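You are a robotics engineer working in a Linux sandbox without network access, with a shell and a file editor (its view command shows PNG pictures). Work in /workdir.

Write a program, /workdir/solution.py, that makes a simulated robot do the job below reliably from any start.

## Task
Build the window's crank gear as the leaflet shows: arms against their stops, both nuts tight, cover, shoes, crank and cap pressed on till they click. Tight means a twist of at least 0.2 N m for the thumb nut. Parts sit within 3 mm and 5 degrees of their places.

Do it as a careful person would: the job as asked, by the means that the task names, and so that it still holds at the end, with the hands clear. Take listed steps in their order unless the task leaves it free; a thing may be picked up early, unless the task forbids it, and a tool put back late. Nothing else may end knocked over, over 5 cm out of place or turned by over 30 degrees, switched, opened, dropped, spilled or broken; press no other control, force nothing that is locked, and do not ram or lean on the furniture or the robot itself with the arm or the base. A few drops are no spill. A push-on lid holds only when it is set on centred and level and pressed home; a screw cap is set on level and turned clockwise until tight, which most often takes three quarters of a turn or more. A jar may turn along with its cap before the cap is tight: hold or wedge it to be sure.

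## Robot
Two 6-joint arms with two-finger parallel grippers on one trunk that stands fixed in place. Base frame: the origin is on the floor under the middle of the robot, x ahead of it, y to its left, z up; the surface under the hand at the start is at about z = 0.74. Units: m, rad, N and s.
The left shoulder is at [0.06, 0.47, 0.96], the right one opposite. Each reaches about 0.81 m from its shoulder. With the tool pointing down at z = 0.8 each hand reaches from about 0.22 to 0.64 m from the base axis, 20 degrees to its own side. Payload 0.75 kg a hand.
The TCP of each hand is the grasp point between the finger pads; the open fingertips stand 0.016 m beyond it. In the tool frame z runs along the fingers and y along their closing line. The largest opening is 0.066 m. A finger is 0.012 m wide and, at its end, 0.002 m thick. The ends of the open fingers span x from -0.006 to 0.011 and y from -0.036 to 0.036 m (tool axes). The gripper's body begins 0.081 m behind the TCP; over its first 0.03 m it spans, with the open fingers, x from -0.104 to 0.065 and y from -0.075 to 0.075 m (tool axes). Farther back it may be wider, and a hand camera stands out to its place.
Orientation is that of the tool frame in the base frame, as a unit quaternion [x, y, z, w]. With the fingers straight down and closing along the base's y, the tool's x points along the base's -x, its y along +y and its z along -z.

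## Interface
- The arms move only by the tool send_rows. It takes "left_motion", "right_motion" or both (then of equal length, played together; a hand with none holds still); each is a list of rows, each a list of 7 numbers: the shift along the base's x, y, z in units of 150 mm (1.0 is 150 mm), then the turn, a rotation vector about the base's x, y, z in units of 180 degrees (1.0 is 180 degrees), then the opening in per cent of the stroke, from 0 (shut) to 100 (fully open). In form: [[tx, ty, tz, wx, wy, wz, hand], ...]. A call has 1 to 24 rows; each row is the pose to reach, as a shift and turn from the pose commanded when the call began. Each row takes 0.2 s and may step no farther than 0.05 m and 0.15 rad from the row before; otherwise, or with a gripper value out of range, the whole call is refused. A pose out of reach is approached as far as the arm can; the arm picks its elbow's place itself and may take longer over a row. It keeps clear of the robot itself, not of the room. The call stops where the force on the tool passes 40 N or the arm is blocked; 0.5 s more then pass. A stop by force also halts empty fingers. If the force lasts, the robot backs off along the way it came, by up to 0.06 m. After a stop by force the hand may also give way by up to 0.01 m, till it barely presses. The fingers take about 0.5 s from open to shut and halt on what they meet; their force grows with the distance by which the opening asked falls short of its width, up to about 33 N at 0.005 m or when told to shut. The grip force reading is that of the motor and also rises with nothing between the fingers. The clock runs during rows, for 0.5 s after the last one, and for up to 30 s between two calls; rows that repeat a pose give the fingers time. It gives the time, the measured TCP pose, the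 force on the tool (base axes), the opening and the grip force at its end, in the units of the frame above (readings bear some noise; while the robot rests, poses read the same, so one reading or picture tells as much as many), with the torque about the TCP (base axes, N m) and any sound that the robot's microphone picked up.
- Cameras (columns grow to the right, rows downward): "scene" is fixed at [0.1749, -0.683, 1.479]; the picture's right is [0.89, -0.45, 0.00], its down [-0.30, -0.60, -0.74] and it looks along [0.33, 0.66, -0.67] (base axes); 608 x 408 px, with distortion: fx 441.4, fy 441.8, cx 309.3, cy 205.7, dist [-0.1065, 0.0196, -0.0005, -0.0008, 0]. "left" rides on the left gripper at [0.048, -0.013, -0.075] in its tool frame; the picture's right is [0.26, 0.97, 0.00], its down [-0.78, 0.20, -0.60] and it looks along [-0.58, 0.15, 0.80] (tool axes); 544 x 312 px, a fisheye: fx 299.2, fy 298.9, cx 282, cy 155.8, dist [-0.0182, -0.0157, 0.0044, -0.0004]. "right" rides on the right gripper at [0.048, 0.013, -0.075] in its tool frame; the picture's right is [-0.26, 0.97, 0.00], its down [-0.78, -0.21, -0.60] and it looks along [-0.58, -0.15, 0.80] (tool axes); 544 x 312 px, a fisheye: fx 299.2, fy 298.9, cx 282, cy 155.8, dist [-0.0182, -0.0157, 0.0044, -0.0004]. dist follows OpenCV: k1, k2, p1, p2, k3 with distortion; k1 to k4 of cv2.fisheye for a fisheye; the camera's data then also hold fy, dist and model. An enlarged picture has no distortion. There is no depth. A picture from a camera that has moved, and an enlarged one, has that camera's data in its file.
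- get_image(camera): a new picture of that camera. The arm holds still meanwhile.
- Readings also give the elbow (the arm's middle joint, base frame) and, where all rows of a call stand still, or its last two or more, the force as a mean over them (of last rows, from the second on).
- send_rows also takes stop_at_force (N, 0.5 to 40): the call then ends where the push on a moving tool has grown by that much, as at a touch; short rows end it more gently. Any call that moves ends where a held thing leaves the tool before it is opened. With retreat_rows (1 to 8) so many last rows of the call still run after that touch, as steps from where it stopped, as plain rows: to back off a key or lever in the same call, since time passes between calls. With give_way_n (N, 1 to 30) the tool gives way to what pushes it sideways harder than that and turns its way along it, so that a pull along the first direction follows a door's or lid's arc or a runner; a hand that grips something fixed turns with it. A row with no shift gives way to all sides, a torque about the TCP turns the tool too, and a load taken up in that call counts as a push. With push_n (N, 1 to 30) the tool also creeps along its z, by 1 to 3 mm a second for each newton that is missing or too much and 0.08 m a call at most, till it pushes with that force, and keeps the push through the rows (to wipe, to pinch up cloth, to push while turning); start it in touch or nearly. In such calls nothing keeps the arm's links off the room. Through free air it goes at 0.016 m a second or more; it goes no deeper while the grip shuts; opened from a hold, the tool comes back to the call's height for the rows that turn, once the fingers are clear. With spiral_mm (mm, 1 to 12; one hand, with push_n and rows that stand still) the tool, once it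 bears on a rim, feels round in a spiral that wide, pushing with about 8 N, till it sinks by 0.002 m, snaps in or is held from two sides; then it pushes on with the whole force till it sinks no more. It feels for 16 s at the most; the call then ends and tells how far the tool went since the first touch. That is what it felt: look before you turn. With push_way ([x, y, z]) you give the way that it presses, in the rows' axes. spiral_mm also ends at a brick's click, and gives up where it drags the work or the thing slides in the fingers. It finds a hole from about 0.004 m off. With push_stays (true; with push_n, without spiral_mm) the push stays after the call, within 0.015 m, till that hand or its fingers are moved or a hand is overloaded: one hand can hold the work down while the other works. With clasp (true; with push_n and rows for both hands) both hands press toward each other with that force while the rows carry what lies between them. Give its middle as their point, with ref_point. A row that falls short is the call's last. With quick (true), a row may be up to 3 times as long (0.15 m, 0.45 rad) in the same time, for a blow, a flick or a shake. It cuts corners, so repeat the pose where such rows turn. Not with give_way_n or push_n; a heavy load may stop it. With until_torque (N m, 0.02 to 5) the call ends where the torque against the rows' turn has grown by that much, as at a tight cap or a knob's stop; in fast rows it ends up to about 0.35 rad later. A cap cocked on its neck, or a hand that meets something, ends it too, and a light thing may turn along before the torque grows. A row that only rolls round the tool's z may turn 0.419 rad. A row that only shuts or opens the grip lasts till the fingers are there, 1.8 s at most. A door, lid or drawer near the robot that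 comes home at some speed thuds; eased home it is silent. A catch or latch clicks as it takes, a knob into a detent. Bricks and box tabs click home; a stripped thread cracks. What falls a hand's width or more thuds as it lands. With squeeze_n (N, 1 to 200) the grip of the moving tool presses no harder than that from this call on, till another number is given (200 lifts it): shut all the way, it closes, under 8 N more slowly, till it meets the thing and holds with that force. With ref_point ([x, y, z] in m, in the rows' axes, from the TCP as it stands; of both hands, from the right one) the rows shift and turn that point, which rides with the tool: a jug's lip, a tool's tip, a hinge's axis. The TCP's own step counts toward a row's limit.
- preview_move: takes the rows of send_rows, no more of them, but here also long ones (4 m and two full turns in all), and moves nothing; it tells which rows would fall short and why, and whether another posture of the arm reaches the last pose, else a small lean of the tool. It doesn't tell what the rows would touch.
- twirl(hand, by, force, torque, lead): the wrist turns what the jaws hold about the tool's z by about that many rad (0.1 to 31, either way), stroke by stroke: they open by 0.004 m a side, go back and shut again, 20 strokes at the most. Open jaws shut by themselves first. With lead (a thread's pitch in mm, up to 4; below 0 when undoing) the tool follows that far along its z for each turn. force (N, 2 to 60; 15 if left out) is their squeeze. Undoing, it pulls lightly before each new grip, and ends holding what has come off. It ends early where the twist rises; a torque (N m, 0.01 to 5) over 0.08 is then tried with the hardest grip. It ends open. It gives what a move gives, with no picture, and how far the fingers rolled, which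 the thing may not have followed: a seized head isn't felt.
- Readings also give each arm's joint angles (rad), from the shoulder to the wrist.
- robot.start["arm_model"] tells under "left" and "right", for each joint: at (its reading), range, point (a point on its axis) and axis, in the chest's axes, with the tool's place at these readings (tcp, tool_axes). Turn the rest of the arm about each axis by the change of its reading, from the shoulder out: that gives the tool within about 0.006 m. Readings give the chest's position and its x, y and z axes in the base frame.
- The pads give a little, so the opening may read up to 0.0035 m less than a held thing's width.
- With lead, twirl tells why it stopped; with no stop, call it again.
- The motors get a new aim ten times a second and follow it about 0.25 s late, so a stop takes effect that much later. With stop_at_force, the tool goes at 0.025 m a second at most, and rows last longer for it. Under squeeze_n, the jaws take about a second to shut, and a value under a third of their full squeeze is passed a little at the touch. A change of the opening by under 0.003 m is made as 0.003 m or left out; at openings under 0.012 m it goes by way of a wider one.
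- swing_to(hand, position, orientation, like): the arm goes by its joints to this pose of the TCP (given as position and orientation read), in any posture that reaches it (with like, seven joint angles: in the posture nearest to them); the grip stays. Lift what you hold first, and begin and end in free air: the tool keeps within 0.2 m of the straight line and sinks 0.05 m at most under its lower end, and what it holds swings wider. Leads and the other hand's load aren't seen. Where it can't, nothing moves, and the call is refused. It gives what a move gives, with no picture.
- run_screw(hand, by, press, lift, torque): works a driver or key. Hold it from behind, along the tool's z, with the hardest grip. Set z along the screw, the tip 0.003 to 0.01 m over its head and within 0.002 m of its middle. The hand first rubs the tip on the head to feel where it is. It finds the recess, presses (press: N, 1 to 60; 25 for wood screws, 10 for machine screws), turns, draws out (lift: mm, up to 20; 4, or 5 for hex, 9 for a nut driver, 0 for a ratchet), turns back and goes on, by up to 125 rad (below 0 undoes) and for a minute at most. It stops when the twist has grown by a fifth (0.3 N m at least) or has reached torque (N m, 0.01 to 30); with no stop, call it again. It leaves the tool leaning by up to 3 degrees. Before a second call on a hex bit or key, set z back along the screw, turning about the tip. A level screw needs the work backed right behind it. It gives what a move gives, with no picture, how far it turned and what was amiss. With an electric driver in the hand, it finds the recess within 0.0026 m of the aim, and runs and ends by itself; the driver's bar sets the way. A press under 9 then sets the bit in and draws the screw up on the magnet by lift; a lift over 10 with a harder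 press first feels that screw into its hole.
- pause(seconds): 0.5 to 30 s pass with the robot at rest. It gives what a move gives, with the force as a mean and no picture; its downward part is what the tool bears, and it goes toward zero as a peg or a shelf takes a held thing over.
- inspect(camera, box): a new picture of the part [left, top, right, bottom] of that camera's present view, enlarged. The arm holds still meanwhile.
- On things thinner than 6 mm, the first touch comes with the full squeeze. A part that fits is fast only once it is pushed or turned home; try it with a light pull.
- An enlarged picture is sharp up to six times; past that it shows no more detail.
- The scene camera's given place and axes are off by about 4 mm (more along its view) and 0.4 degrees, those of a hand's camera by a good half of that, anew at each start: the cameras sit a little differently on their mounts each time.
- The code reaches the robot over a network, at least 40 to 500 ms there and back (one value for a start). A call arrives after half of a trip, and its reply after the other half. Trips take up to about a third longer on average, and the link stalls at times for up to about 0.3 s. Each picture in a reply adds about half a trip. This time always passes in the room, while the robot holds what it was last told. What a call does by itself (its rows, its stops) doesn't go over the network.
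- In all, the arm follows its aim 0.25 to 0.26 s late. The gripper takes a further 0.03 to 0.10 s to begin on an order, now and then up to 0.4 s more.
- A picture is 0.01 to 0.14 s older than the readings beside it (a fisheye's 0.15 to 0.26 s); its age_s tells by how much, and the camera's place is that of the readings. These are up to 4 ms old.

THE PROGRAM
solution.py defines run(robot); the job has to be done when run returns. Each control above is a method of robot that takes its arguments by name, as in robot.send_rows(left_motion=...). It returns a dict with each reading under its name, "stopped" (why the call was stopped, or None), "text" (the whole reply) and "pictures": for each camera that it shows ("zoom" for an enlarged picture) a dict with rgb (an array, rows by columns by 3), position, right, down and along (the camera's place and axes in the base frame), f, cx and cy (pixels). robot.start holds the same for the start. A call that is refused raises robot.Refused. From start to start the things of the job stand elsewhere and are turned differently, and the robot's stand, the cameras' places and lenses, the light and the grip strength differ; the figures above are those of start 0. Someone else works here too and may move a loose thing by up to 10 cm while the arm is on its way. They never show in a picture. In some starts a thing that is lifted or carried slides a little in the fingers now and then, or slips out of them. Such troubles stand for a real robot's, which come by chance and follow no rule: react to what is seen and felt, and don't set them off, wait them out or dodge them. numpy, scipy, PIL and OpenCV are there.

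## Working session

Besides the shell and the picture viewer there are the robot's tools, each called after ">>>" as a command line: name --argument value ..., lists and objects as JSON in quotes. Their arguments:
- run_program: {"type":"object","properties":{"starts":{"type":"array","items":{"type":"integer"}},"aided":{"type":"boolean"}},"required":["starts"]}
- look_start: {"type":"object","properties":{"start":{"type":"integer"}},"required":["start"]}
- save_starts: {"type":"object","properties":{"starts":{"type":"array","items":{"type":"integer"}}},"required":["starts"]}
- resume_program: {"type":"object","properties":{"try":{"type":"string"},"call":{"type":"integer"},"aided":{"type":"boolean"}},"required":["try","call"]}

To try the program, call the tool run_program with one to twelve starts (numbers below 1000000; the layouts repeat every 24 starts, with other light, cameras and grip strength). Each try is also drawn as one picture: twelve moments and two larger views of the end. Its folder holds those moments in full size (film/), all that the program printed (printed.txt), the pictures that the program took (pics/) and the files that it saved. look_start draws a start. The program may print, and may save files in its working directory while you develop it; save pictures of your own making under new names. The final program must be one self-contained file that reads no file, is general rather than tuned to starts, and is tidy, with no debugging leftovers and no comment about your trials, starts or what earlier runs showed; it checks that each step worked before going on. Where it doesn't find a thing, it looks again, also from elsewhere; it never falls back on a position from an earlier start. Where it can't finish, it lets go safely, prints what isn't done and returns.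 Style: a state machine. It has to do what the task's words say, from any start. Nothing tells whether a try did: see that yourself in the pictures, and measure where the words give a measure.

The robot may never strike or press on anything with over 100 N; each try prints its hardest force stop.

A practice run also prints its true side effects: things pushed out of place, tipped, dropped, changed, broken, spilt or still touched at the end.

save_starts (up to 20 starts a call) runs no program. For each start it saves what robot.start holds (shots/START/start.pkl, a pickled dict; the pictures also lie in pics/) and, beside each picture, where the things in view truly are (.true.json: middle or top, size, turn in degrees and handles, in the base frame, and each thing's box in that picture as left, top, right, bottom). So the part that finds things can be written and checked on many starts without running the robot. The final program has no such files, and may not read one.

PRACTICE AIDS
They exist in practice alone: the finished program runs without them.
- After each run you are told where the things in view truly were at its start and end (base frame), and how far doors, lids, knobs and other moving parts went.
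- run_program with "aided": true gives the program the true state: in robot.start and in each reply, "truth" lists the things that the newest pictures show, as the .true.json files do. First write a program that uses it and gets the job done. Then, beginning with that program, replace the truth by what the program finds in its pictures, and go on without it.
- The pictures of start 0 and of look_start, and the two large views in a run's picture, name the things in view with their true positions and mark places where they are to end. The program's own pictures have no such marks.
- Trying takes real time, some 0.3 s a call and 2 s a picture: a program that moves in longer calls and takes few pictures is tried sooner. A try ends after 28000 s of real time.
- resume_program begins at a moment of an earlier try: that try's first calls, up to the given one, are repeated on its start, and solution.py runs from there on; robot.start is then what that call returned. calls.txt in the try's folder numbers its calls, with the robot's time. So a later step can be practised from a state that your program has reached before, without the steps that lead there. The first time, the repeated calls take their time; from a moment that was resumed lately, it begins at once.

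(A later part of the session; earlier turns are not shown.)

>>> run_program --starts '[0,3,5,7,25,26,52,30,32,33,34,35]' --aided true

```text
start 0: the program ran to its end; ended at 1394 s after 648 calls; force stops 0; side effects: none; picture: runs/024_start0/film.png
truly, at the start (base frame, m): pivot bushing middle [0.626, 0.18, 0.749], turned 168.0 degrees; toothed window arm middle [0.328, -0.254, 0.746], turned -95.0 degrees; spacer ring middle [0.632, -0.302, 0.744], turned -59.0 degrees; pivot bushing middle [0.451, -0.109, 0.749], turned 104.0 degrees; toothed window arm middle [0.455, -0.262, 0.746], turned -77.0 degrees; spacer ring middle [0.406, -0.116, 0.744], turned -100.0 degrees; bronze foot bearing middle [0.423, 0.126, 0.746], turned 40.0 degrees; pinion spindle middle [0.632, 0.024, 0.776], turned -155.0 degrees; gear top plate middle [0.316, 0.164, 0.748], turned -114.0 degrees; spindle collar middle [0.417, 0.205, 0.747], turned -23.0 degrees; track shoe middle [0.644, -0.164, 0.746], turned -63.0 degrees; thumb nut middle [0.434, 0.022, 0.747], turned 13.0 degrees; track shoe middle [0.704, -0.32, 0.746], turned 6.0 degrees; thumb nut middle [0.475, -0.021, 0.747], turned 173.0 degrees; gear cover middle [0.323, -0.061, 0.752], turned -86.0 degrees; spare window crank middle [0.471, 0.209, 0.755], turned -103.0 degrees
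truly, at the end (base frame, m): pivot bushing middle [0.553, -0.014, 0.771], turned 127.0 degrees; toothed window arm middle [0.328, -0.254, 0.746], turned -95.0 degrees; spacer ring middle [0.632, -0.302, 0.744], turned -59.0 degrees; pivot bushing middle [0.44, -0.109, 0.749], turned 130.0 degrees; toothed window arm middle [0.455, -0.262, 0.746], turned -77.0 degrees; spacer ring middle [0.411, -0.006, 0.744], turned -86.0 degrees; bronze foot bearing middle [0.517, -0.018, 0.758], turned 174.0 degrees; pinion spindle middle [0.632, 0.024, 0.776], turned -155.0 degrees; gear top plate middle [0.316, 0.164, 0.748], turned -114.0 degrees; spindle collar middle [0.407, 0.25, 0.747], turned -2.0 degrees; track shoe middle [0.644, -0.164, 0.746], turned -63.0 degrees; thumb nut middle [0.434, 0.022, 0.747], turned 13.0 degrees; track shoe middle [0.704, -0.32, 0.746], turned 6.0 degrees; thumb nut middle [0.408, -0.072, 0.747], turned -127.0 degrees; gear cover middle [0.331, -0.02, 0.752], turned -85.0 degrees; spare window crank middle [0.471, 0.209, 0.755], turned -103.0 degrees
what the left hand held has slipped out
the bearing is not under the hand
there is no way to take the bearing to its place
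what the right hand held has slipped out
the bushing is not on its seat
Not done: bushing, toothed arm, toothed arm, spacer ring, spacer ring, spindle, top plate, thumb nut, thumb nut, collar, cover, shoe, shoe, crank, cap

start 3: the program ran to its end; ended at 2614 s after 959 calls; force stops 0; side effects: none; picture: runs/024_start3/film.png
truly, at the start (base frame, m): pivot bushing middle [0.617, 0.155, 0.749], turned 74.0 degrees; toothed window arm middle [0.305, -0.221, 0.746], turned -89.0 degrees; spacer ring middle [0.608, -0.215, 0.744], turned 150.0 degrees; pivot bushing middle [0.439, -0.047, 0.749], turned 120.0 degrees; toothed window arm middle [0.441, -0.217, 0.746], turned -63.0 degrees; spacer ring middle [0.602, -0.337, 0.744], turned -22.0 degrees; bronze foot bearing middle [0.459, -0.106, 0.746], turned 157.0 degrees; pinion spindle middle [0.642, 0.105, 0.776], turned 120.0 degrees; gear top plate middle [0.367, 0.111, 0.748], turned 1.0 degrees; spindle collar middle [0.477, 0.178, 0.747], turned 60.0 degrees; track shoe middle [0.565, -0.29, 0.746], turned 121.0 degrees; thumb nut middle [0.408, 0.011, 0.747], turned -24.0 degrees; track shoe middle [0.649, -0.337, 0.746], turned 80.0 degrees; thumb nut middle [0.403, -0.108, 0.747], turned -79.0 degrees; gear cover middle [0.326, -0.032, 0.752], turned -89.0 degrees; spare window crank middle [0.432, 0.239, 0.75], turned 19.0 degrees
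truly, at the end (base frame, m): toothed window arm middle [0.553, 0.032, 0.77], turned 91.0 degrees; spacer ring middle [0.554, -0.064, 0.776], turned 151.0 degrees; pivot bushing middle [0.554, -0.063, 0.771], turned -5.0 degrees; toothed window arm middle [0.553, -0.11, 0.77], turned -91.0 degrees; spacer ring middle [0.553, -0.014, 0.776], turned -16.0 degrees; pinion spindle middle [0.516, -0.017, 0.79], turned 103.0 degrees; gear top plate middle [0.367, 0.111, 0.748], turned 1.0 degrees; spindle collar middle [0.477, 0.178, 0.747], turned 60.0 degrees; track shoe middle [0.434, -0.084, 0.746], turned 144.0 degrees; thumb nut middle [0.408, 0.011, 0.747], turned -24.0 degrees; track shoe middle [0.461, -0.032, 0.746], turned 155.0 degrees; thumb nut middle [0.471, -0.227, 0.747], turned -104.0 degrees; gear cover middle [0.326, -0.032, 0.752], turned -89.0 degrees; spare window crank middle [0.432, 0.239, 0.75], turned 19.0 degrees; crank cap middle [0.497, 0.122, 0.746], turned 31.0 degrees; slotted basket lid middle [0.355, -0.679, 0.751], turned -88.0 degrees
what the right hand held has slipped out
what the right hand held has slipped out
the bushing is not on its seat
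what the right hand held has slipped out
what the right hand held has slipped out
what the right hand held has slipped out
what the left hand held has slipped out
the cap is not where it was
Not done: spindle, top plate, thumb nut, thumb nut, collar, cover, shoe, shoe, crank, cap

start 5: the program ran to its end; ended at 1619 s after 443 calls; force stops 0; side effects: none; picture: runs/024_start5/film.png
truly, at the start (base frame, m): pivot bushing middle [0.493, 0.277, 0.749], turned -70.0 degrees; toothed window arm middle [0.364, -0.164, 0.746], turned -78.0 degrees; spacer ring middle [0.465, -0.054, 0.744], turned 41.0 degrees; pivot bushing middle [0.63, 0.254, 0.749], turned 17.0 degrees; toothed window arm middle [0.455, -0.168, 0.746], turned -95.0 degrees; spacer ring middle [0.649, -0.192, 0.744], turned -177.0 degrees; bronze foot bearing middle [0.501, 0.127, 0.746], turned 169.0 degrees; pinion spindle middle [0.662, 0.041, 0.776], turned -174.0 degrees; gear top plate middle [0.378, 0.251, 0.748], turned -92.0 degrees; spindle collar middle [0.458, 0.079, 0.747], turned 130.0 degrees; track shoe middle [0.668, -0.109, 0.746], turned 91.0 degrees; thumb nut middle [0.499, 0.172, 0.747], turned -26.0 degrees; track shoe middle [0.585, -0.189, 0.746], turned 170.0 degrees; thumb nut middle [0.508, 0.006, 0.747], turned 2.0 degrees; gear cover middle [0.378, 0.039, 0.752], turned -88.0 degrees; spare window crank middle [0.421, 0.398, 0.75], turned 3.0 degrees
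truly, at the end (base frame, m): pivot bushing middle [0.603, 0.085, 0.771], turned -144.0 degrees; toothed window arm middle [0.53, -0.043, 0.755], turned -77.0 degrees; spacer ring middle [0.465, -0.054, 0.744], turned 41.0 degrees; pivot bushing middle [0.603, 0.037, 0.771], turned -45.0 degrees; toothed window arm middle [0.603, -0.009, 0.77], turned -91.0 degrees; spacer ring middle [0.649, -0.192, 0.744], turned -177.0 degrees; bronze foot bearing middle [0.567, 0.082, 0.758], turned 155.0 degrees; pinion spindle middle [0.662, 0.041, 0.776], turned -174.0 degrees; gear top plate middle [0.378, 0.251, 0.748], turned -92.0 degrees; spindle collar middle [0.458, 0.079, 0.747], turned 130.0 degrees; track shoe middle [0.668, -0.109, 0.746], turned 91.0 degrees; thumb nut middle [0.499, 0.172, 0.747], turned -26.0 degrees; track shoe middle [0.585, -0.189, 0.746], turned 170.0 degrees; thumb nut middle [0.508, 0.006, 0.747], turned 2.0 degrees; gear cover middle [0.378, 0.039, 0.752], turned -88.0 degrees; spare window crank middle [0.421, 0.398, 0.75], turned 3.0 degrees
what the left hand held has slipped out
there is no way to take the toothed arm to its place
there is no way to take the toothed arm to its place
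there is no way to take the toothed arm to its place
no toothed arm is to be seen
there is no way to take the toothed arm to its place
no toothed arm is to be seen
no toothed arm is to be seen
no toothed arm is to be seen
Not done: toothed arm, spacer ring, spacer ring, spindle, top plate, thumb nut, thumb nut, collar, cover, shoe, shoe, crank, cap

start 7: the program ran to its end; ended at 1148 s after 456 calls; force stops 0; side effects: none; picture: runs/024_start7/film.png
truly, at the start (base frame, m): pivot bushing middle [0.389, 0.245, 0.749], turned -11.0 degrees; toothed window arm middle [0.313, -0.169, 0.746], turned -77.0 degrees; spacer ring middle [0.632, 0.033, 0.744], turned -107.0 degrees; pivot bushing middle [0.626, 0.12, 0.749], turned 52.0 degrees; toothed window arm middle [0.466, -0.142, 0.746], turned -51.0 degrees; spacer ring middle [0.637, -0.082, 0.744], turned -9.0 degrees; bronze foot bearing middle [0.36, 0.113, 0.746], turned 23.0 degrees; pinion spindle middle [0.634, 0.355, 0.776], turned 72.0 degrees; gear top plate middle [0.321, 0.264, 0.748], turned -87.0 degrees; spindle collar middle [0.441, 0.12, 0.747], turned 74.0 degrees; track shoe middle [0.577, -0.124, 0.746], turned 131.0 degrees; thumb nut middle [0.43, 0.066, 0.747], turned -87.0 degrees; track shoe middle [0.691, -0.208, 0.746], turned -49.0 degrees; thumb nut middle [0.419, 0.0, 0.747], turned 64.0 degrees; gear cover middle [0.301, 0.058, 0.752], turned -87.0 degrees; spare window crank middle [0.53, 0.247, 0.75], turned 2.0 degrees
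truly, at the end (base frame, m): pivot bushing middle [0.553, 0.085, 0.771], turned 25.0 degrees; toothed window arm middle [0.553, 0.131, 0.77], turned 91.0 degrees; spacer ring middle [0.632, 0.033, 0.744], turned -107.0 degrees; pivot bushing middle [0.553, 0.036, 0.771], turned 55.0 degrees; toothed window arm middle [0.553, -0.01, 0.77], turned -91.0 degrees; spacer ring middle [0.637, -0.082, 0.744], turned -9.0 degrees; bronze foot bearing middle [0.516, 0.083, 0.758], turned 52.0 degrees; pinion spindle middle [0.634, 0.355, 0.776], turned 72.0 degrees; gear top plate middle [0.328, 0.321, 0.748], turned -88.0 degrees; spindle collar middle [0.441, 0.12, 0.747], turned 74.0 degrees; track shoe middle [0.577, -0.124, 0.746], turned 131.0 degrees; thumb nut middle [0.43, 0.066, 0.747], turned -87.0 degrees; track shoe middle [0.691, -0.208, 0.746], turned -49.0 degrees; thumb nut middle [0.419, 0.0, 0.747], turned 64.0 degrees; gear cover middle [0.301, 0.058, 0.752], turned -87.0 degrees; spare window crank middle [0.53, 0.247, 0.75], turned 2.0 degrees
the fingers do not get to the spacer ring
what the left hand held has slipped out
what the right hand held has slipped out
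what the right hand held has slipped out
there is no way to take the spacer ring to its place
there is no way to take the spacer ring to its place
there is no way to take the spacer ring to its place
there is no way to take the spacer ring to its place
there is no way to take the spacer ring to its place
there is no way to take the spacer ring to its place
there is no way to take the spacer ring to its place
there is no way to take the spacer ring to its place
Not done: spacer ring, spacer ring, spindle, top plate, thumb nut, thumb nut, collar, cover, shoe, shoe, crank, cap

start 25: the program ran to its end; ended at 1186 s after 455 calls; force stops 0; side effects: none; picture: runs/024_start25/film.png
truly, at the start (base frame, m): pivot bushing middle [0.477, 0.291, 0.749], turned 118.0 degrees; toothed window arm middle [0.316, -0.133, 0.746], turned 91.0 degrees; spacer ring middle [0.493, -0.176, 0.744], turned 129.0 degrees; pivot bushing middle [0.404, 0.203, 0.749], turned -125.0 degrees; toothed window arm middle [0.406, -0.133, 0.746], turned -95.0 degrees; spacer ring middle [0.362, -0.244, 0.744], turned -10.0 degrees; bronze foot bearing middle [0.268, 0.089, 0.746], turned -43.0 degrees; pinion spindle middle [0.632, 0.358, 0.776], turned -4.0 degrees; gear top plate middle [0.313, 0.272, 0.748], turned -85.0 degrees; spindle collar middle [0.628, 0.076, 0.747], turned 141.0 degrees; track shoe middle [0.468, -0.124, 0.746], turned 8.0 degrees; thumb nut middle [0.424, 0.063, 0.747], turned 138.0 degrees; track shoe middle [0.614, -0.21, 0.746], turned -53.0 degrees; thumb nut middle [0.454, 0.129, 0.747], turned 3.0 degrees; gear cover middle [0.357, 0.045, 0.752], turned -89.0 degrees; spare window crank middle [0.402, 0.325, 0.75], turned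 -104.0 degrees
truly, at the end (base frame, m): toothed window arm middle [0.552, 0.132, 0.77], turned 90.0 degrees; spacer ring middle [0.554, 0.037, 0.776], turned -134.0 degrees; pivot bushing middle [0.552, 0.086, 0.771], turned -34.0 degrees; toothed window arm middle [0.553, -0.009, 0.77], turned -90.0 degrees; spacer ring middle [0.324, -0.118, 0.744], turned -34.0 degrees; bronze foot bearing middle [0.517, 0.081, 0.758], turned -90.0 degrees; pinion spindle middle [0.632, 0.358, 0.776], turned -4.0 degrees; gear top plate middle [0.313, 0.272, 0.748], turned -85.0 degrees; spindle collar middle [0.628, 0.076, 0.747], turned 141.0 degrees; track shoe middle [0.468, -0.124, 0.746], turned 8.0 degrees; thumb nut middle [0.424, 0.063, 0.747], turned 138.0 degrees; track shoe middle [0.614, -0.21, 0.746], turned -53.0 degrees; thumb nut middle [0.454, 0.129, 0.747], turned 3.0 degrees; gear cover middle [0.357, 0.045, 0.752], turned -89.0 degrees; spare window crank middle [0.402, 0.325, 0.75], turned -104.0 degrees; crank cap middle [0.464, 0.212, 0.746], turned -45.0 degrees
the bearing is not under the hand
what the left hand held has slipped out
there is no way to take the bushing to its place
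what the right hand held has slipped out
the spacer ring is not under the hand
the spacer ring is not under the hand
the spacer ring is not under the hand
the spacer ring is not where it was
the spacer ring is not where it was
there is no way to take the spacer ring to its place
the spacer ring is not under the hand
Not done: spacer ring, spindle, top plate, thumb nut, thumb nut, collar, cover, shoe, shoe, crank, cap

start 26: the program ran to its end; ended at 1305 s after 622 calls; force stops 0; side effects: none; picture: runs/024_start26/film.png
truly, at the start (base frame, m): pivot bushing middle [0.516, 0.252, 0.749], turned -15.0 degrees; toothed window arm middle [0.324, -0.281, 0.746], turned -93.0 degrees; spacer ring middle [0.699, -0.353, 0.744], turned -105.0 degrees; pivot bushing middle [0.418, -0.046, 0.749], turned 79.0 degrees; toothed window arm middle [0.414, -0.211, 0.746], turned -81.0 degrees; spacer ring middle [0.55, -0.291, 0.744], turned -8.0 degrees; bronze foot bearing middle [0.27, -0.07, 0.746], turned 52.0 degrees; pinion spindle middle [0.57, 0.151, 0.776], turned 177.0 degrees; gear top plate middle [0.321, 0.179, 0.748], turned -96.0 degrees; spindle collar middle [0.488, 0.164, 0.747], turned 7.0 degrees; track shoe middle [0.606, -0.207, 0.746], turned 58.0 degrees; thumb nut middle [0.423, 0.002, 0.747], turned -122.0 degrees; track shoe middle [0.702, -0.274, 0.746], turned 49.0 degrees; thumb nut middle [0.428, -0.093, 0.747], turned -40.0 degrees; gear cover middle [0.328, -0.049, 0.752], turned -90.0 degrees; spare window crank middle [0.431, 0.232, 0.75], turned -89.0 degrees
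truly, at the end (base frame, m): pivot bushing middle [0.541, 0.053, 0.761], turned 84.0 degrees; toothed window arm middle [0.324, -0.281, 0.746], turned -93.0 degrees; spacer ring middle [0.699, -0.353, 0.744], turned -105.0 degrees; pivot bushing middle [0.553, -0.014, 0.771], turned 109.0 degrees; toothed window arm middle [0.414, -0.211, 0.746], turned -81.0 degrees; spacer ring middle [0.55, -0.291, 0.744], turned -8.0 degrees; bronze foot bearing middle [0.517, -0.017, 0.758], turned -45.0 degrees; pinion spindle middle [0.432, -0.097, 0.759], turned 4.0 degrees; gear top plate middle [0.321, 0.179, 0.748], turned -96.0 degrees; spindle collar middle [0.404, 0.054, 0.747], turned -42.0 degrees; track shoe middle [0.606, -0.207, 0.746], turned 58.0 degrees; thumb nut middle [0.411, -0.006, 0.747], turned -122.0 degrees; track shoe middle [0.702, -0.274, 0.746], turned 49.0 degrees; thumb nut middle [0.431, -0.094, 0.747], turned -38.0 degrees; gear cover middle [0.343, -0.019, 0.752], turned -80.0 degrees; spare window crank middle [0.431, 0.232, 0.75], turned -89.0 degrees
what the left hand held has slipped out
there is no way to take the bushing to its place
Not done: bushing, toothed arm, toothed arm, spacer ring, spacer ring, spindle, top plate, thumb nut, thumb nut, collar, cover, shoe, shoe, crank, cap

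start 52: the program ran to its end; ended at 3166 s after 939 calls; force stops 0; side effects: none; picture: runs/024_start52/film.png
truly, at the start (base frame, m): pivot bushing middle [0.388, -0.007, 0.749], turned -136.0 degrees; toothed window arm middle [0.323, -0.287, 0.746], turned -86.0 degrees; spacer ring middle [0.678, -0.279, 0.744], turned 118.0 degrees; pivot bushing middle [0.433, 0.002, 0.749], turned 16.0 degrees; toothed window arm middle [0.436, -0.286, 0.746], turned -93.0 degrees; spacer ring middle [0.266, -0.114, 0.744], turned -93.0 degrees; bronze foot bearing middle [0.394, -0.137, 0.746], turned 120.0 degrees; pinion spindle middle [0.458, 0.195, 0.776], turned 43.0 degrees; gear top plate middle [0.36, 0.177, 0.748], turned -90.0 degrees; spindle collar middle [0.436, -0.134, 0.747], turned -57.0 degrees; track shoe middle [0.564, -0.278, 0.746], turned -117.0 degrees; thumb nut middle [0.421, -0.069, 0.747], turned 4.0 degrees; track shoe middle [0.686, -0.35, 0.746], turned -63.0 degrees; thumb nut middle [0.478, -0.081, 0.747], turned -46.0 degrees; gear cover middle [0.328, -0.099, 0.752], turned -90.0 degrees; spare window crank middle [0.422, 0.118, 0.755], turned -86.0 degrees
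truly, at the end (base frame, m): toothed window arm middle [0.553, -0.019, 0.77], turned 91.0 degrees; toothed window arm middle [0.553, -0.16, 0.77], turned -90.0 degrees; pinion spindle middle [0.516, -0.07, 0.79], turned -64.0 degrees; gear top plate middle [0.529, -0.088, 0.789], turned -90.0 degrees; track shoe middle [0.564, -0.278, 0.746], turned -117.0 degrees; thumb nut middle [0.515, -0.023, 0.793], turned -1.0 degrees; track shoe middle [0.686, -0.35, 0.746], turned -63.0 degrees; thumb nut middle [0.515, -0.155, 0.793], turned -32.0 degrees; gear cover middle [0.328, -0.099, 0.752], turned -90.0 degrees; spare window crank middle [0.422, 0.118, 0.755], turned -86.0 degrees; crank cap middle [0.421, 0.046, 0.746], turned -180.0 degrees; slotted basket lid middle [0.355, -0.729, 0.751], turned -88.0 degrees; slotted basket lid middle [0.361, -0.602, 0.751], turned -93.0 degrees
what the right hand held has slipped out
what the right hand held has slipped out
what the right hand held has slipped out
what the right hand held has slipped out
what the right hand held has slipped out
what the right hand held has slipped out
there is no way to take the collar to its place
there is no way to take the collar to its place
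there is no way to take the collar to its place
there is no way to take the collar to its place
there is no way to take the collar to its place
there is no way to take the collar to its place
no collar is to be seen
Not done: collar, cover, shoe, shoe, crank, cap

start 30: the program ran to its end; ended at 1019 s after 445 calls; force stops 0; side effects: none; picture: runs/024_start30/film.png
truly, at the start (base frame, m): pivot bushing middle [0.395, 0.131, 0.749], turned 63.0 degrees; toothed window arm middle [0.267, -0.185, 0.746], turned -79.0 degrees; spacer ring middle [0.696, -0.248, 0.744], turned 13.0 degrees; pivot bushing middle [0.334, 0.185, 0.749], turned -96.0 degrees; toothed window arm middle [0.391, -0.138, 0.746], turned -79.0 degrees; spacer ring middle [0.513, -0.19, 0.744], turned -112.0 degrees; bronze foot bearing middle [0.582, -0.093, 0.746], turned 70.0 degrees; pinion spindle middle [0.452, 0.295, 0.776], turned 58.0 degrees; gear top plate middle [0.264, 0.193, 0.748], turned -93.0 degrees; spindle collar middle [0.434, 0.217, 0.747], turned 150.0 degrees; track shoe middle [0.587, -0.171, 0.746], turned 14.0 degrees; thumb nut middle [0.365, 0.047, 0.747], turned -103.0 degrees; track shoe middle [0.412, -0.273, 0.746], turned 149.0 degrees; thumb nut middle [0.414, -0.008, 0.747], turned -48.0 degrees; gear cover middle [0.296, 0.0, 0.752], turned -89.0 degrees; spare window crank middle [0.367, 0.266, 0.75], turned -56.0 degrees
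truly, at the end (base frame, m): pivot bushing middle [0.503, -0.013, 0.771], turned -50.0 degrees; toothed window arm middle [0.503, 0.082, 0.77], turned 91.0 degrees; spacer ring middle [0.504, -0.012, 0.776], turned 52.0 degrees; pivot bushing middle [0.503, 0.036, 0.771], turned -127.0 degrees; toothed window arm middle [0.503, -0.059, 0.77], turned -90.0 degrees; spacer ring middle [0.616, 0.047, 0.753], turned -148.0 degrees; bronze foot bearing middle [0.466, 0.033, 0.758], turned 95.0 degrees; pinion spindle middle [0.452, 0.295, 0.776], turned 58.0 degrees; gear top plate middle [0.264, 0.193, 0.748], turned -93.0 degrees; spindle collar middle [0.434, 0.217, 0.747], turned 150.0 degrees; track shoe middle [0.587, -0.171, 0.746], turned 14.0 degrees; thumb nut middle [0.365, 0.047, 0.747], turned -103.0 degrees; track shoe middle [0.412, -0.273, 0.746], turned 149.0 degrees; thumb nut middle [0.414, -0.008, 0.747], turned -48.0 degrees; gear cover middle [0.296, 0.0, 0.752], turned -89.0 degrees; spare window crank middle [0.367, 0.266, 0.75], turned -56.0 degrees
what the left hand held has slipped out
the bushing is not on its seat
the bushing is not under the hand
what the right hand held has slipped out
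there is no way to take the spacer ring to its place
there is no way to take the spacer ring to its place
what the right hand held has slipped out
there is no way to take the spacer ring to its place
there is no way to take the spacer ring to its place
there is no way to take the spacer ring to its place
there is no way to take the spacer ring to its place
there is no way to take the spacer ring to its place
Not done: spacer ring, spindle, top plate, thumb nut, thumb nut, collar, cover, shoe, shoe, crank, cap

start 32: the program ran to its end; ended at 623 s after 144 calls; force stops 0; side effects: none; picture: runs/024_start32/film.png
truly, at the start (base frame, m): pivot bushing middle [0.402, 0.17, 0.749], turned -51.0 degrees; toothed window arm middle [0.308, -0.14, 0.746], turned -95.0 degrees; spacer ring middle [0.604, -0.132, 0.744], turned -104.0 degrees; pivot bushing middle [0.614, 0.131, 0.749], turned -130.0 degrees; toothed window arm middle [0.408, -0.12, 0.746], turned -93.0 degrees; spacer ring middle [0.476, -0.129, 0.744], turned -36.0 degrees; bronze foot bearing middle [0.535, -0.141, 0.746], turned 79.0 degrees; pinion spindle middle [0.511, 0.292, 0.776], turned -69.0 degrees; gear top plate middle [0.312, 0.279, 0.748], turned -95.0 degrees; spindle collar middle [0.403, 0.043, 0.747], turned 64.0 degrees; track shoe middle [0.656, -0.234, 0.746], turned -22.0 degrees; thumb nut middle [0.464, 0.068, 0.747], turned -168.0 degrees; track shoe middle [0.504, -0.2, 0.746], turned -138.0 degrees; thumb nut middle [0.425, -0.013, 0.747], turned 13.0 degrees; gear cover middle [0.305, 0.054, 0.752], turned -95.0 degrees; spare window crank middle [0.426, 0.261, 0.75], turned 79.0 degrees
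truly, at the end (base frame, m): pivot bushing middle [0.402, 0.17, 0.749], turned -51.0 degrees; toothed window arm middle [0.308, -0.14, 0.746], turned -95.0 degrees; spacer ring middle [0.604, -0.132, 0.744], turned -104.0 degrees; pivot bushing middle [0.614, 0.131, 0.749], turned -130.0 degrees; toothed window arm middle [0.408, -0.12, 0.746], turned -93.0 degrees; spacer ring middle [0.451, -0.136, 0.744], turned -51.0 degrees; bronze foot bearing middle [0.474, -0.118, 0.747], turned 110.0 degrees; pinion spindle middle [0.511, 0.292, 0.776], turned -69.0 degrees; gear top plate middle [0.312, 0.279, 0.748], turned -95.0 degrees; spindle collar middle [0.403, 0.043, 0.747], turned 64.0 degrees; track shoe middle [0.656, -0.234, 0.746], turned -22.0 degrees; thumb nut middle [0.464, 0.068, 0.747], turned -168.0 degrees; track shoe middle [0.504, -0.2, 0.746], turned -138.0 degrees; thumb nut middle [0.425, -0.013, 0.747], turned 13.0 degrees; gear cover middle [0.305, 0.054, 0.752], turned -95.0 degrees; spare window crank middle [0.426, 0.261, 0.75], turned 79.0 degrees
what the right hand held has slipped out
the bearing is not under the hand
the bearing is not under the hand
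the bearing is not under the hand
the bearing is not under the hand
the spacer ring is not where it was
the bearing is not under the hand
there is no way to take the bearing to its place
Not done: bearing, bushing, bushing, toothed arm, toothed arm, spacer ring, spacer ring, spindle, top plate, thumb nut, thumb nut, collar, cover, shoe, shoe, crank, cap

start 33: the program ran to its end; ended at 1618 s after 634 calls; force stops 0; side effects: none; picture: runs/024_start33/film.png
truly, at the start (base frame, m): pivot bushing middle [0.651, 0.098, 0.749], turned 5.0 degrees; toothed window arm middle [0.328, -0.171, 0.746], turned -91.0 degrees; spacer ring middle [0.423, -0.171, 0.744], turned -63.0 degrees; pivot bushing middle [0.422, 0.216, 0.749], turned 61.0 degrees; toothed window arm middle [0.417, -0.054, 0.746], turned -91.0 degrees; spacer ring middle [0.27, 0.005, 0.744], turned 89.0 degrees; bronze foot bearing middle [0.265, -0.213, 0.746], turned -160.0 degrees; pinion spindle middle [0.622, 0.209, 0.776], turned 83.0 degrees; gear top plate middle [0.328, 0.265, 0.748], turned -104.0 degrees; spindle collar middle [0.522, 0.351, 0.747], turned 179.0 degrees; track shoe middle [0.639, -0.08, 0.746], turned -42.0 degrees; thumb nut middle [0.386, 0.132, 0.747], turned 83.0 degrees; track shoe middle [0.588, -0.17, 0.746], turned 171.0 degrees; thumb nut middle [0.433, 0.133, 0.747], turned -80.0 degrees; gear cover middle [0.328, 0.051, 0.752], turned -90.0 degrees; spare window crank middle [0.461, 0.276, 0.75], turned -153.0 degrees
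truly, at the end (base frame, m): pivot bushing middle [0.443, 0.023, 0.749], turned 92.0 degrees; toothed window arm middle [0.328, -0.171, 0.746], turned -91.0 degrees; spacer ring middle [0.423, -0.171, 0.744], turned -63.0 degrees; pivot bushing middle [0.553, 0.036, 0.771], turned 114.0 degrees; toothed window arm middle [0.395, 0.021, 0.746], turned -86.0 degrees; spacer ring middle [0.27, 0.005, 0.744], turned 89.0 degrees; bronze foot bearing middle [0.516, 0.082, 0.758], turned -112.0 degrees; pinion spindle middle [0.622, 0.209, 0.776], turned 83.0 degrees; gear top plate middle [0.328, 0.265, 0.748], turned -104.0 degrees; spindle collar middle [0.522, 0.351, 0.747], turned 179.0 degrees; track shoe middle [0.639, -0.08, 0.746], turned -42.0 degrees; thumb nut middle [0.386, 0.132, 0.747], turned 83.0 degrees; track shoe middle [0.588, -0.17, 0.746], turned 171.0 degrees; thumb nut middle [0.433, 0.133, 0.747], turned -80.0 degrees; gear cover middle [0.328, 0.051, 0.752], turned -90.0 degrees; spare window crank middle [0.461, 0.276, 0.75], turned -153.0 degrees
what the left hand held has slipped out
the bushing is not on its seat
what the left hand held has slipped out
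the cap is not under the hand
Not done: bushing, toothed arm, toothed arm, spacer ring, spacer ring, spindle, top plate, thumb nut, thumb nut, collar, cover, shoe, shoe, crank, cap

start 34: the program did not end by itself; ended at 1349 s after 604 calls; force stops 0; side effects: none; picture: runs/024_start34/film.png
truly, at the start (base frame, m): pivot bushing middle [0.628, -0.14, 0.749], turned 133.0 degrees; toothed window arm middle [0.301, -0.233, 0.746], turned -91.0 degrees; spacer ring middle [0.596, -0.231, 0.744], turned 145.0 degrees; pivot bushing middle [0.271, 0.0, 0.749], turned 97.0 degrees; toothed window arm middle [0.408, -0.22, 0.746], turned -93.0 degrees; spacer ring middle [0.435, -0.337, 0.744], turned -95.0 degrees; bronze foot bearing middle [0.524, -0.273, 0.746], turned 80.0 degrees; pinion spindle middle [0.402, 0.031, 0.776], turned -138.0 degrees; gear top plate middle [0.331, 0.153, 0.748], turned -90.0 degrees; spindle collar middle [0.561, 0.152, 0.747], turned 115.0 degrees; track shoe middle [0.529, -0.231, 0.746], turned -13.0 degrees; thumb nut middle [0.453, 0.026, 0.747], turned -13.0 degrees; track shoe middle [0.671, -0.281, 0.746], turned -35.0 degrees; thumb nut middle [0.455, -0.075, 0.747], turned 174.0 degrees; gear cover middle [0.328, -0.049, 0.752], turned -90.0 degrees; spare window crank middle [0.465, 0.188, 0.755], turned -74.0 degrees
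truly, at the end (base frame, m): pivot bushing middle [0.553, -0.014, 0.771], turned 154.0 degrees; toothed window arm middle [0.553, 0.032, 0.77], turned 89.0 degrees; spacer ring middle [0.554, -0.064, 0.776], turned 166.0 degrees; pivot bushing middle [0.553, -0.064, 0.771], turned 36.0 degrees; toothed window arm middle [0.553, -0.11, 0.77], turned -90.0 degrees; spacer ring middle [0.553, -0.014, 0.776], turned 32.0 degrees; bronze foot bearing middle [0.517, -0.018, 0.758], turned 135.0 degrees; pinion spindle middle [0.389, -0.004, 0.751], turned -32.0 degrees; gear top plate middle [0.331, 0.153, 0.748], turned -90.0 degrees; spindle collar middle [0.561, 0.152, 0.747], turned 115.0 degrees; track shoe middle [0.529, -0.232, 0.746], turned -13.0 degrees; thumb nut middle [0.453, 0.026, 0.747], turned -13.0 degrees; track shoe middle [0.671, -0.281, 0.746], turned -35.0 degrees; thumb nut middle [0.455, -0.075, 0.747], turned 174.0 degrees; gear cover middle [0.323, -0.05, 0.752], turned -87.0 degrees; slotted basket lid middle [0.355, -0.425, 0.751], turned -86.0 degrees
what the right hand held has slipped out
the bushing is not under the hand
the bushing is not under the hand
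the toothed arm is not under the hand
the toothed arm is not under the hand
the toothed arm does not sit in the fingers as it should
the spacer ring is not where it was
what the right hand held has slipped out

start 35: the program ran to its end; ended at 2369 s after 1011 calls; force stops 0; side effects: none; picture: runs/024_start35/film.png
truly, at the start (base frame, m): pivot bushing middle [0.64, 0.142, 0.749], turned -109.0 degrees; toothed window arm middle [0.311, -0.137, 0.746], turned -76.0 degrees; spacer ring middle [0.587, -0.13, 0.744], turned -86.0 degrees; pivot bushing middle [0.702, 0.342, 0.749], turned -127.0 degrees; toothed window arm middle [0.404, -0.145, 0.746], turned -92.0 degrees; spacer ring middle [0.634, -0.087, 0.744], turned -171.0 degrees; bronze foot bearing middle [0.5, -0.182, 0.746], turned 40.0 degrees; pinion spindle middle [0.595, 0.244, 0.776], turned 64.0 degrees; gear top plate middle [0.339, 0.305, 0.748], turned 104.0 degrees; spindle collar middle [0.626, 0.062, 0.747], turned -135.0 degrees; track shoe middle [0.516, -0.13, 0.746], turned -83.0 degrees; thumb nut middle [0.434, 0.159, 0.747], turned -161.0 degrees; track shoe middle [0.438, -0.248, 0.746], turned 89.0 degrees; thumb nut middle [0.419, 0.007, 0.747], turned -33.0 degrees; gear cover middle [0.322, 0.048, 0.752], turned -91.0 degrees; spare window crank middle [0.457, 0.315, 0.75], turned 88.0 degrees
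truly, at the end (base frame, m): toothed window arm middle [0.553, -0.009, 0.77], turned -90.0 degrees; spacer ring middle [0.554, 0.037, 0.776], turned -42.0 degrees; toothed window arm middle [0.553, 0.132, 0.77], turned 90.0 degrees; pinion spindle middle [0.516, 0.082, 0.79], turned 27.0 degrees; gear top plate middle [0.53, 0.062, 0.789], turned -91.0 degrees; spindle collar middle [0.516, 0.082, 0.788], turned 157.0 degrees; track shoe middle [0.516, -0.13, 0.746], turned -83.0 degrees; thumb nut middle [0.515, 0.127, 0.793], turned 139.0 degrees; track shoe middle [0.438, -0.248, 0.746], turned 89.0 degrees; thumb nut middle [0.515, -0.005, 0.793], turned -32.0 degrees; gear cover middle [0.642, 0.077, 0.752], turned -87.0 degrees; spare window crank middle [0.457, 0.315, 0.75], turned 88.0 degrees; crank cap middle [0.395, 0.098, 0.746], turned 66.0 degrees; yellow bottle hood middle [0.34, 0.549, 0.764], turned -90.0 degrees; slotted basket lid middle [0.355, -0.579, 0.751], turned -88.0 degrees
what the right hand held has slipped out
what the right hand held has slipped out
what the left hand held has slipped out
what the left hand held has slipped out
the cover is not home and has to be set on again
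the cover is not under the hand
there is no way to take the cover to its place
there is no way to take the cover to its place
there is no way to take the cover to its place
there is no way to take the cover to its place
there is no way to take the cover to its place
Not done: cover, shoe, shoe, crank, cap
```

```bash
cd /workdir && ls && wc -l src/* && ls -d tries/* 2>/dev/null | tail -15
```

```text
dev
pics
runs
shots
solution.py
src
start0
    88 src/a_head.py
   209 src/b_solids.py
   128 src/c_shapes.py
   108 src/d_camera.py
    99 src/e_fit.py
   302 src/f_arm.py
   190 src/g_survey.py
   293 src/h_plan.py
   184 src/i_cell.py
   396 src/j_handling.py
   316 src/k_job.py
  2313 total
```

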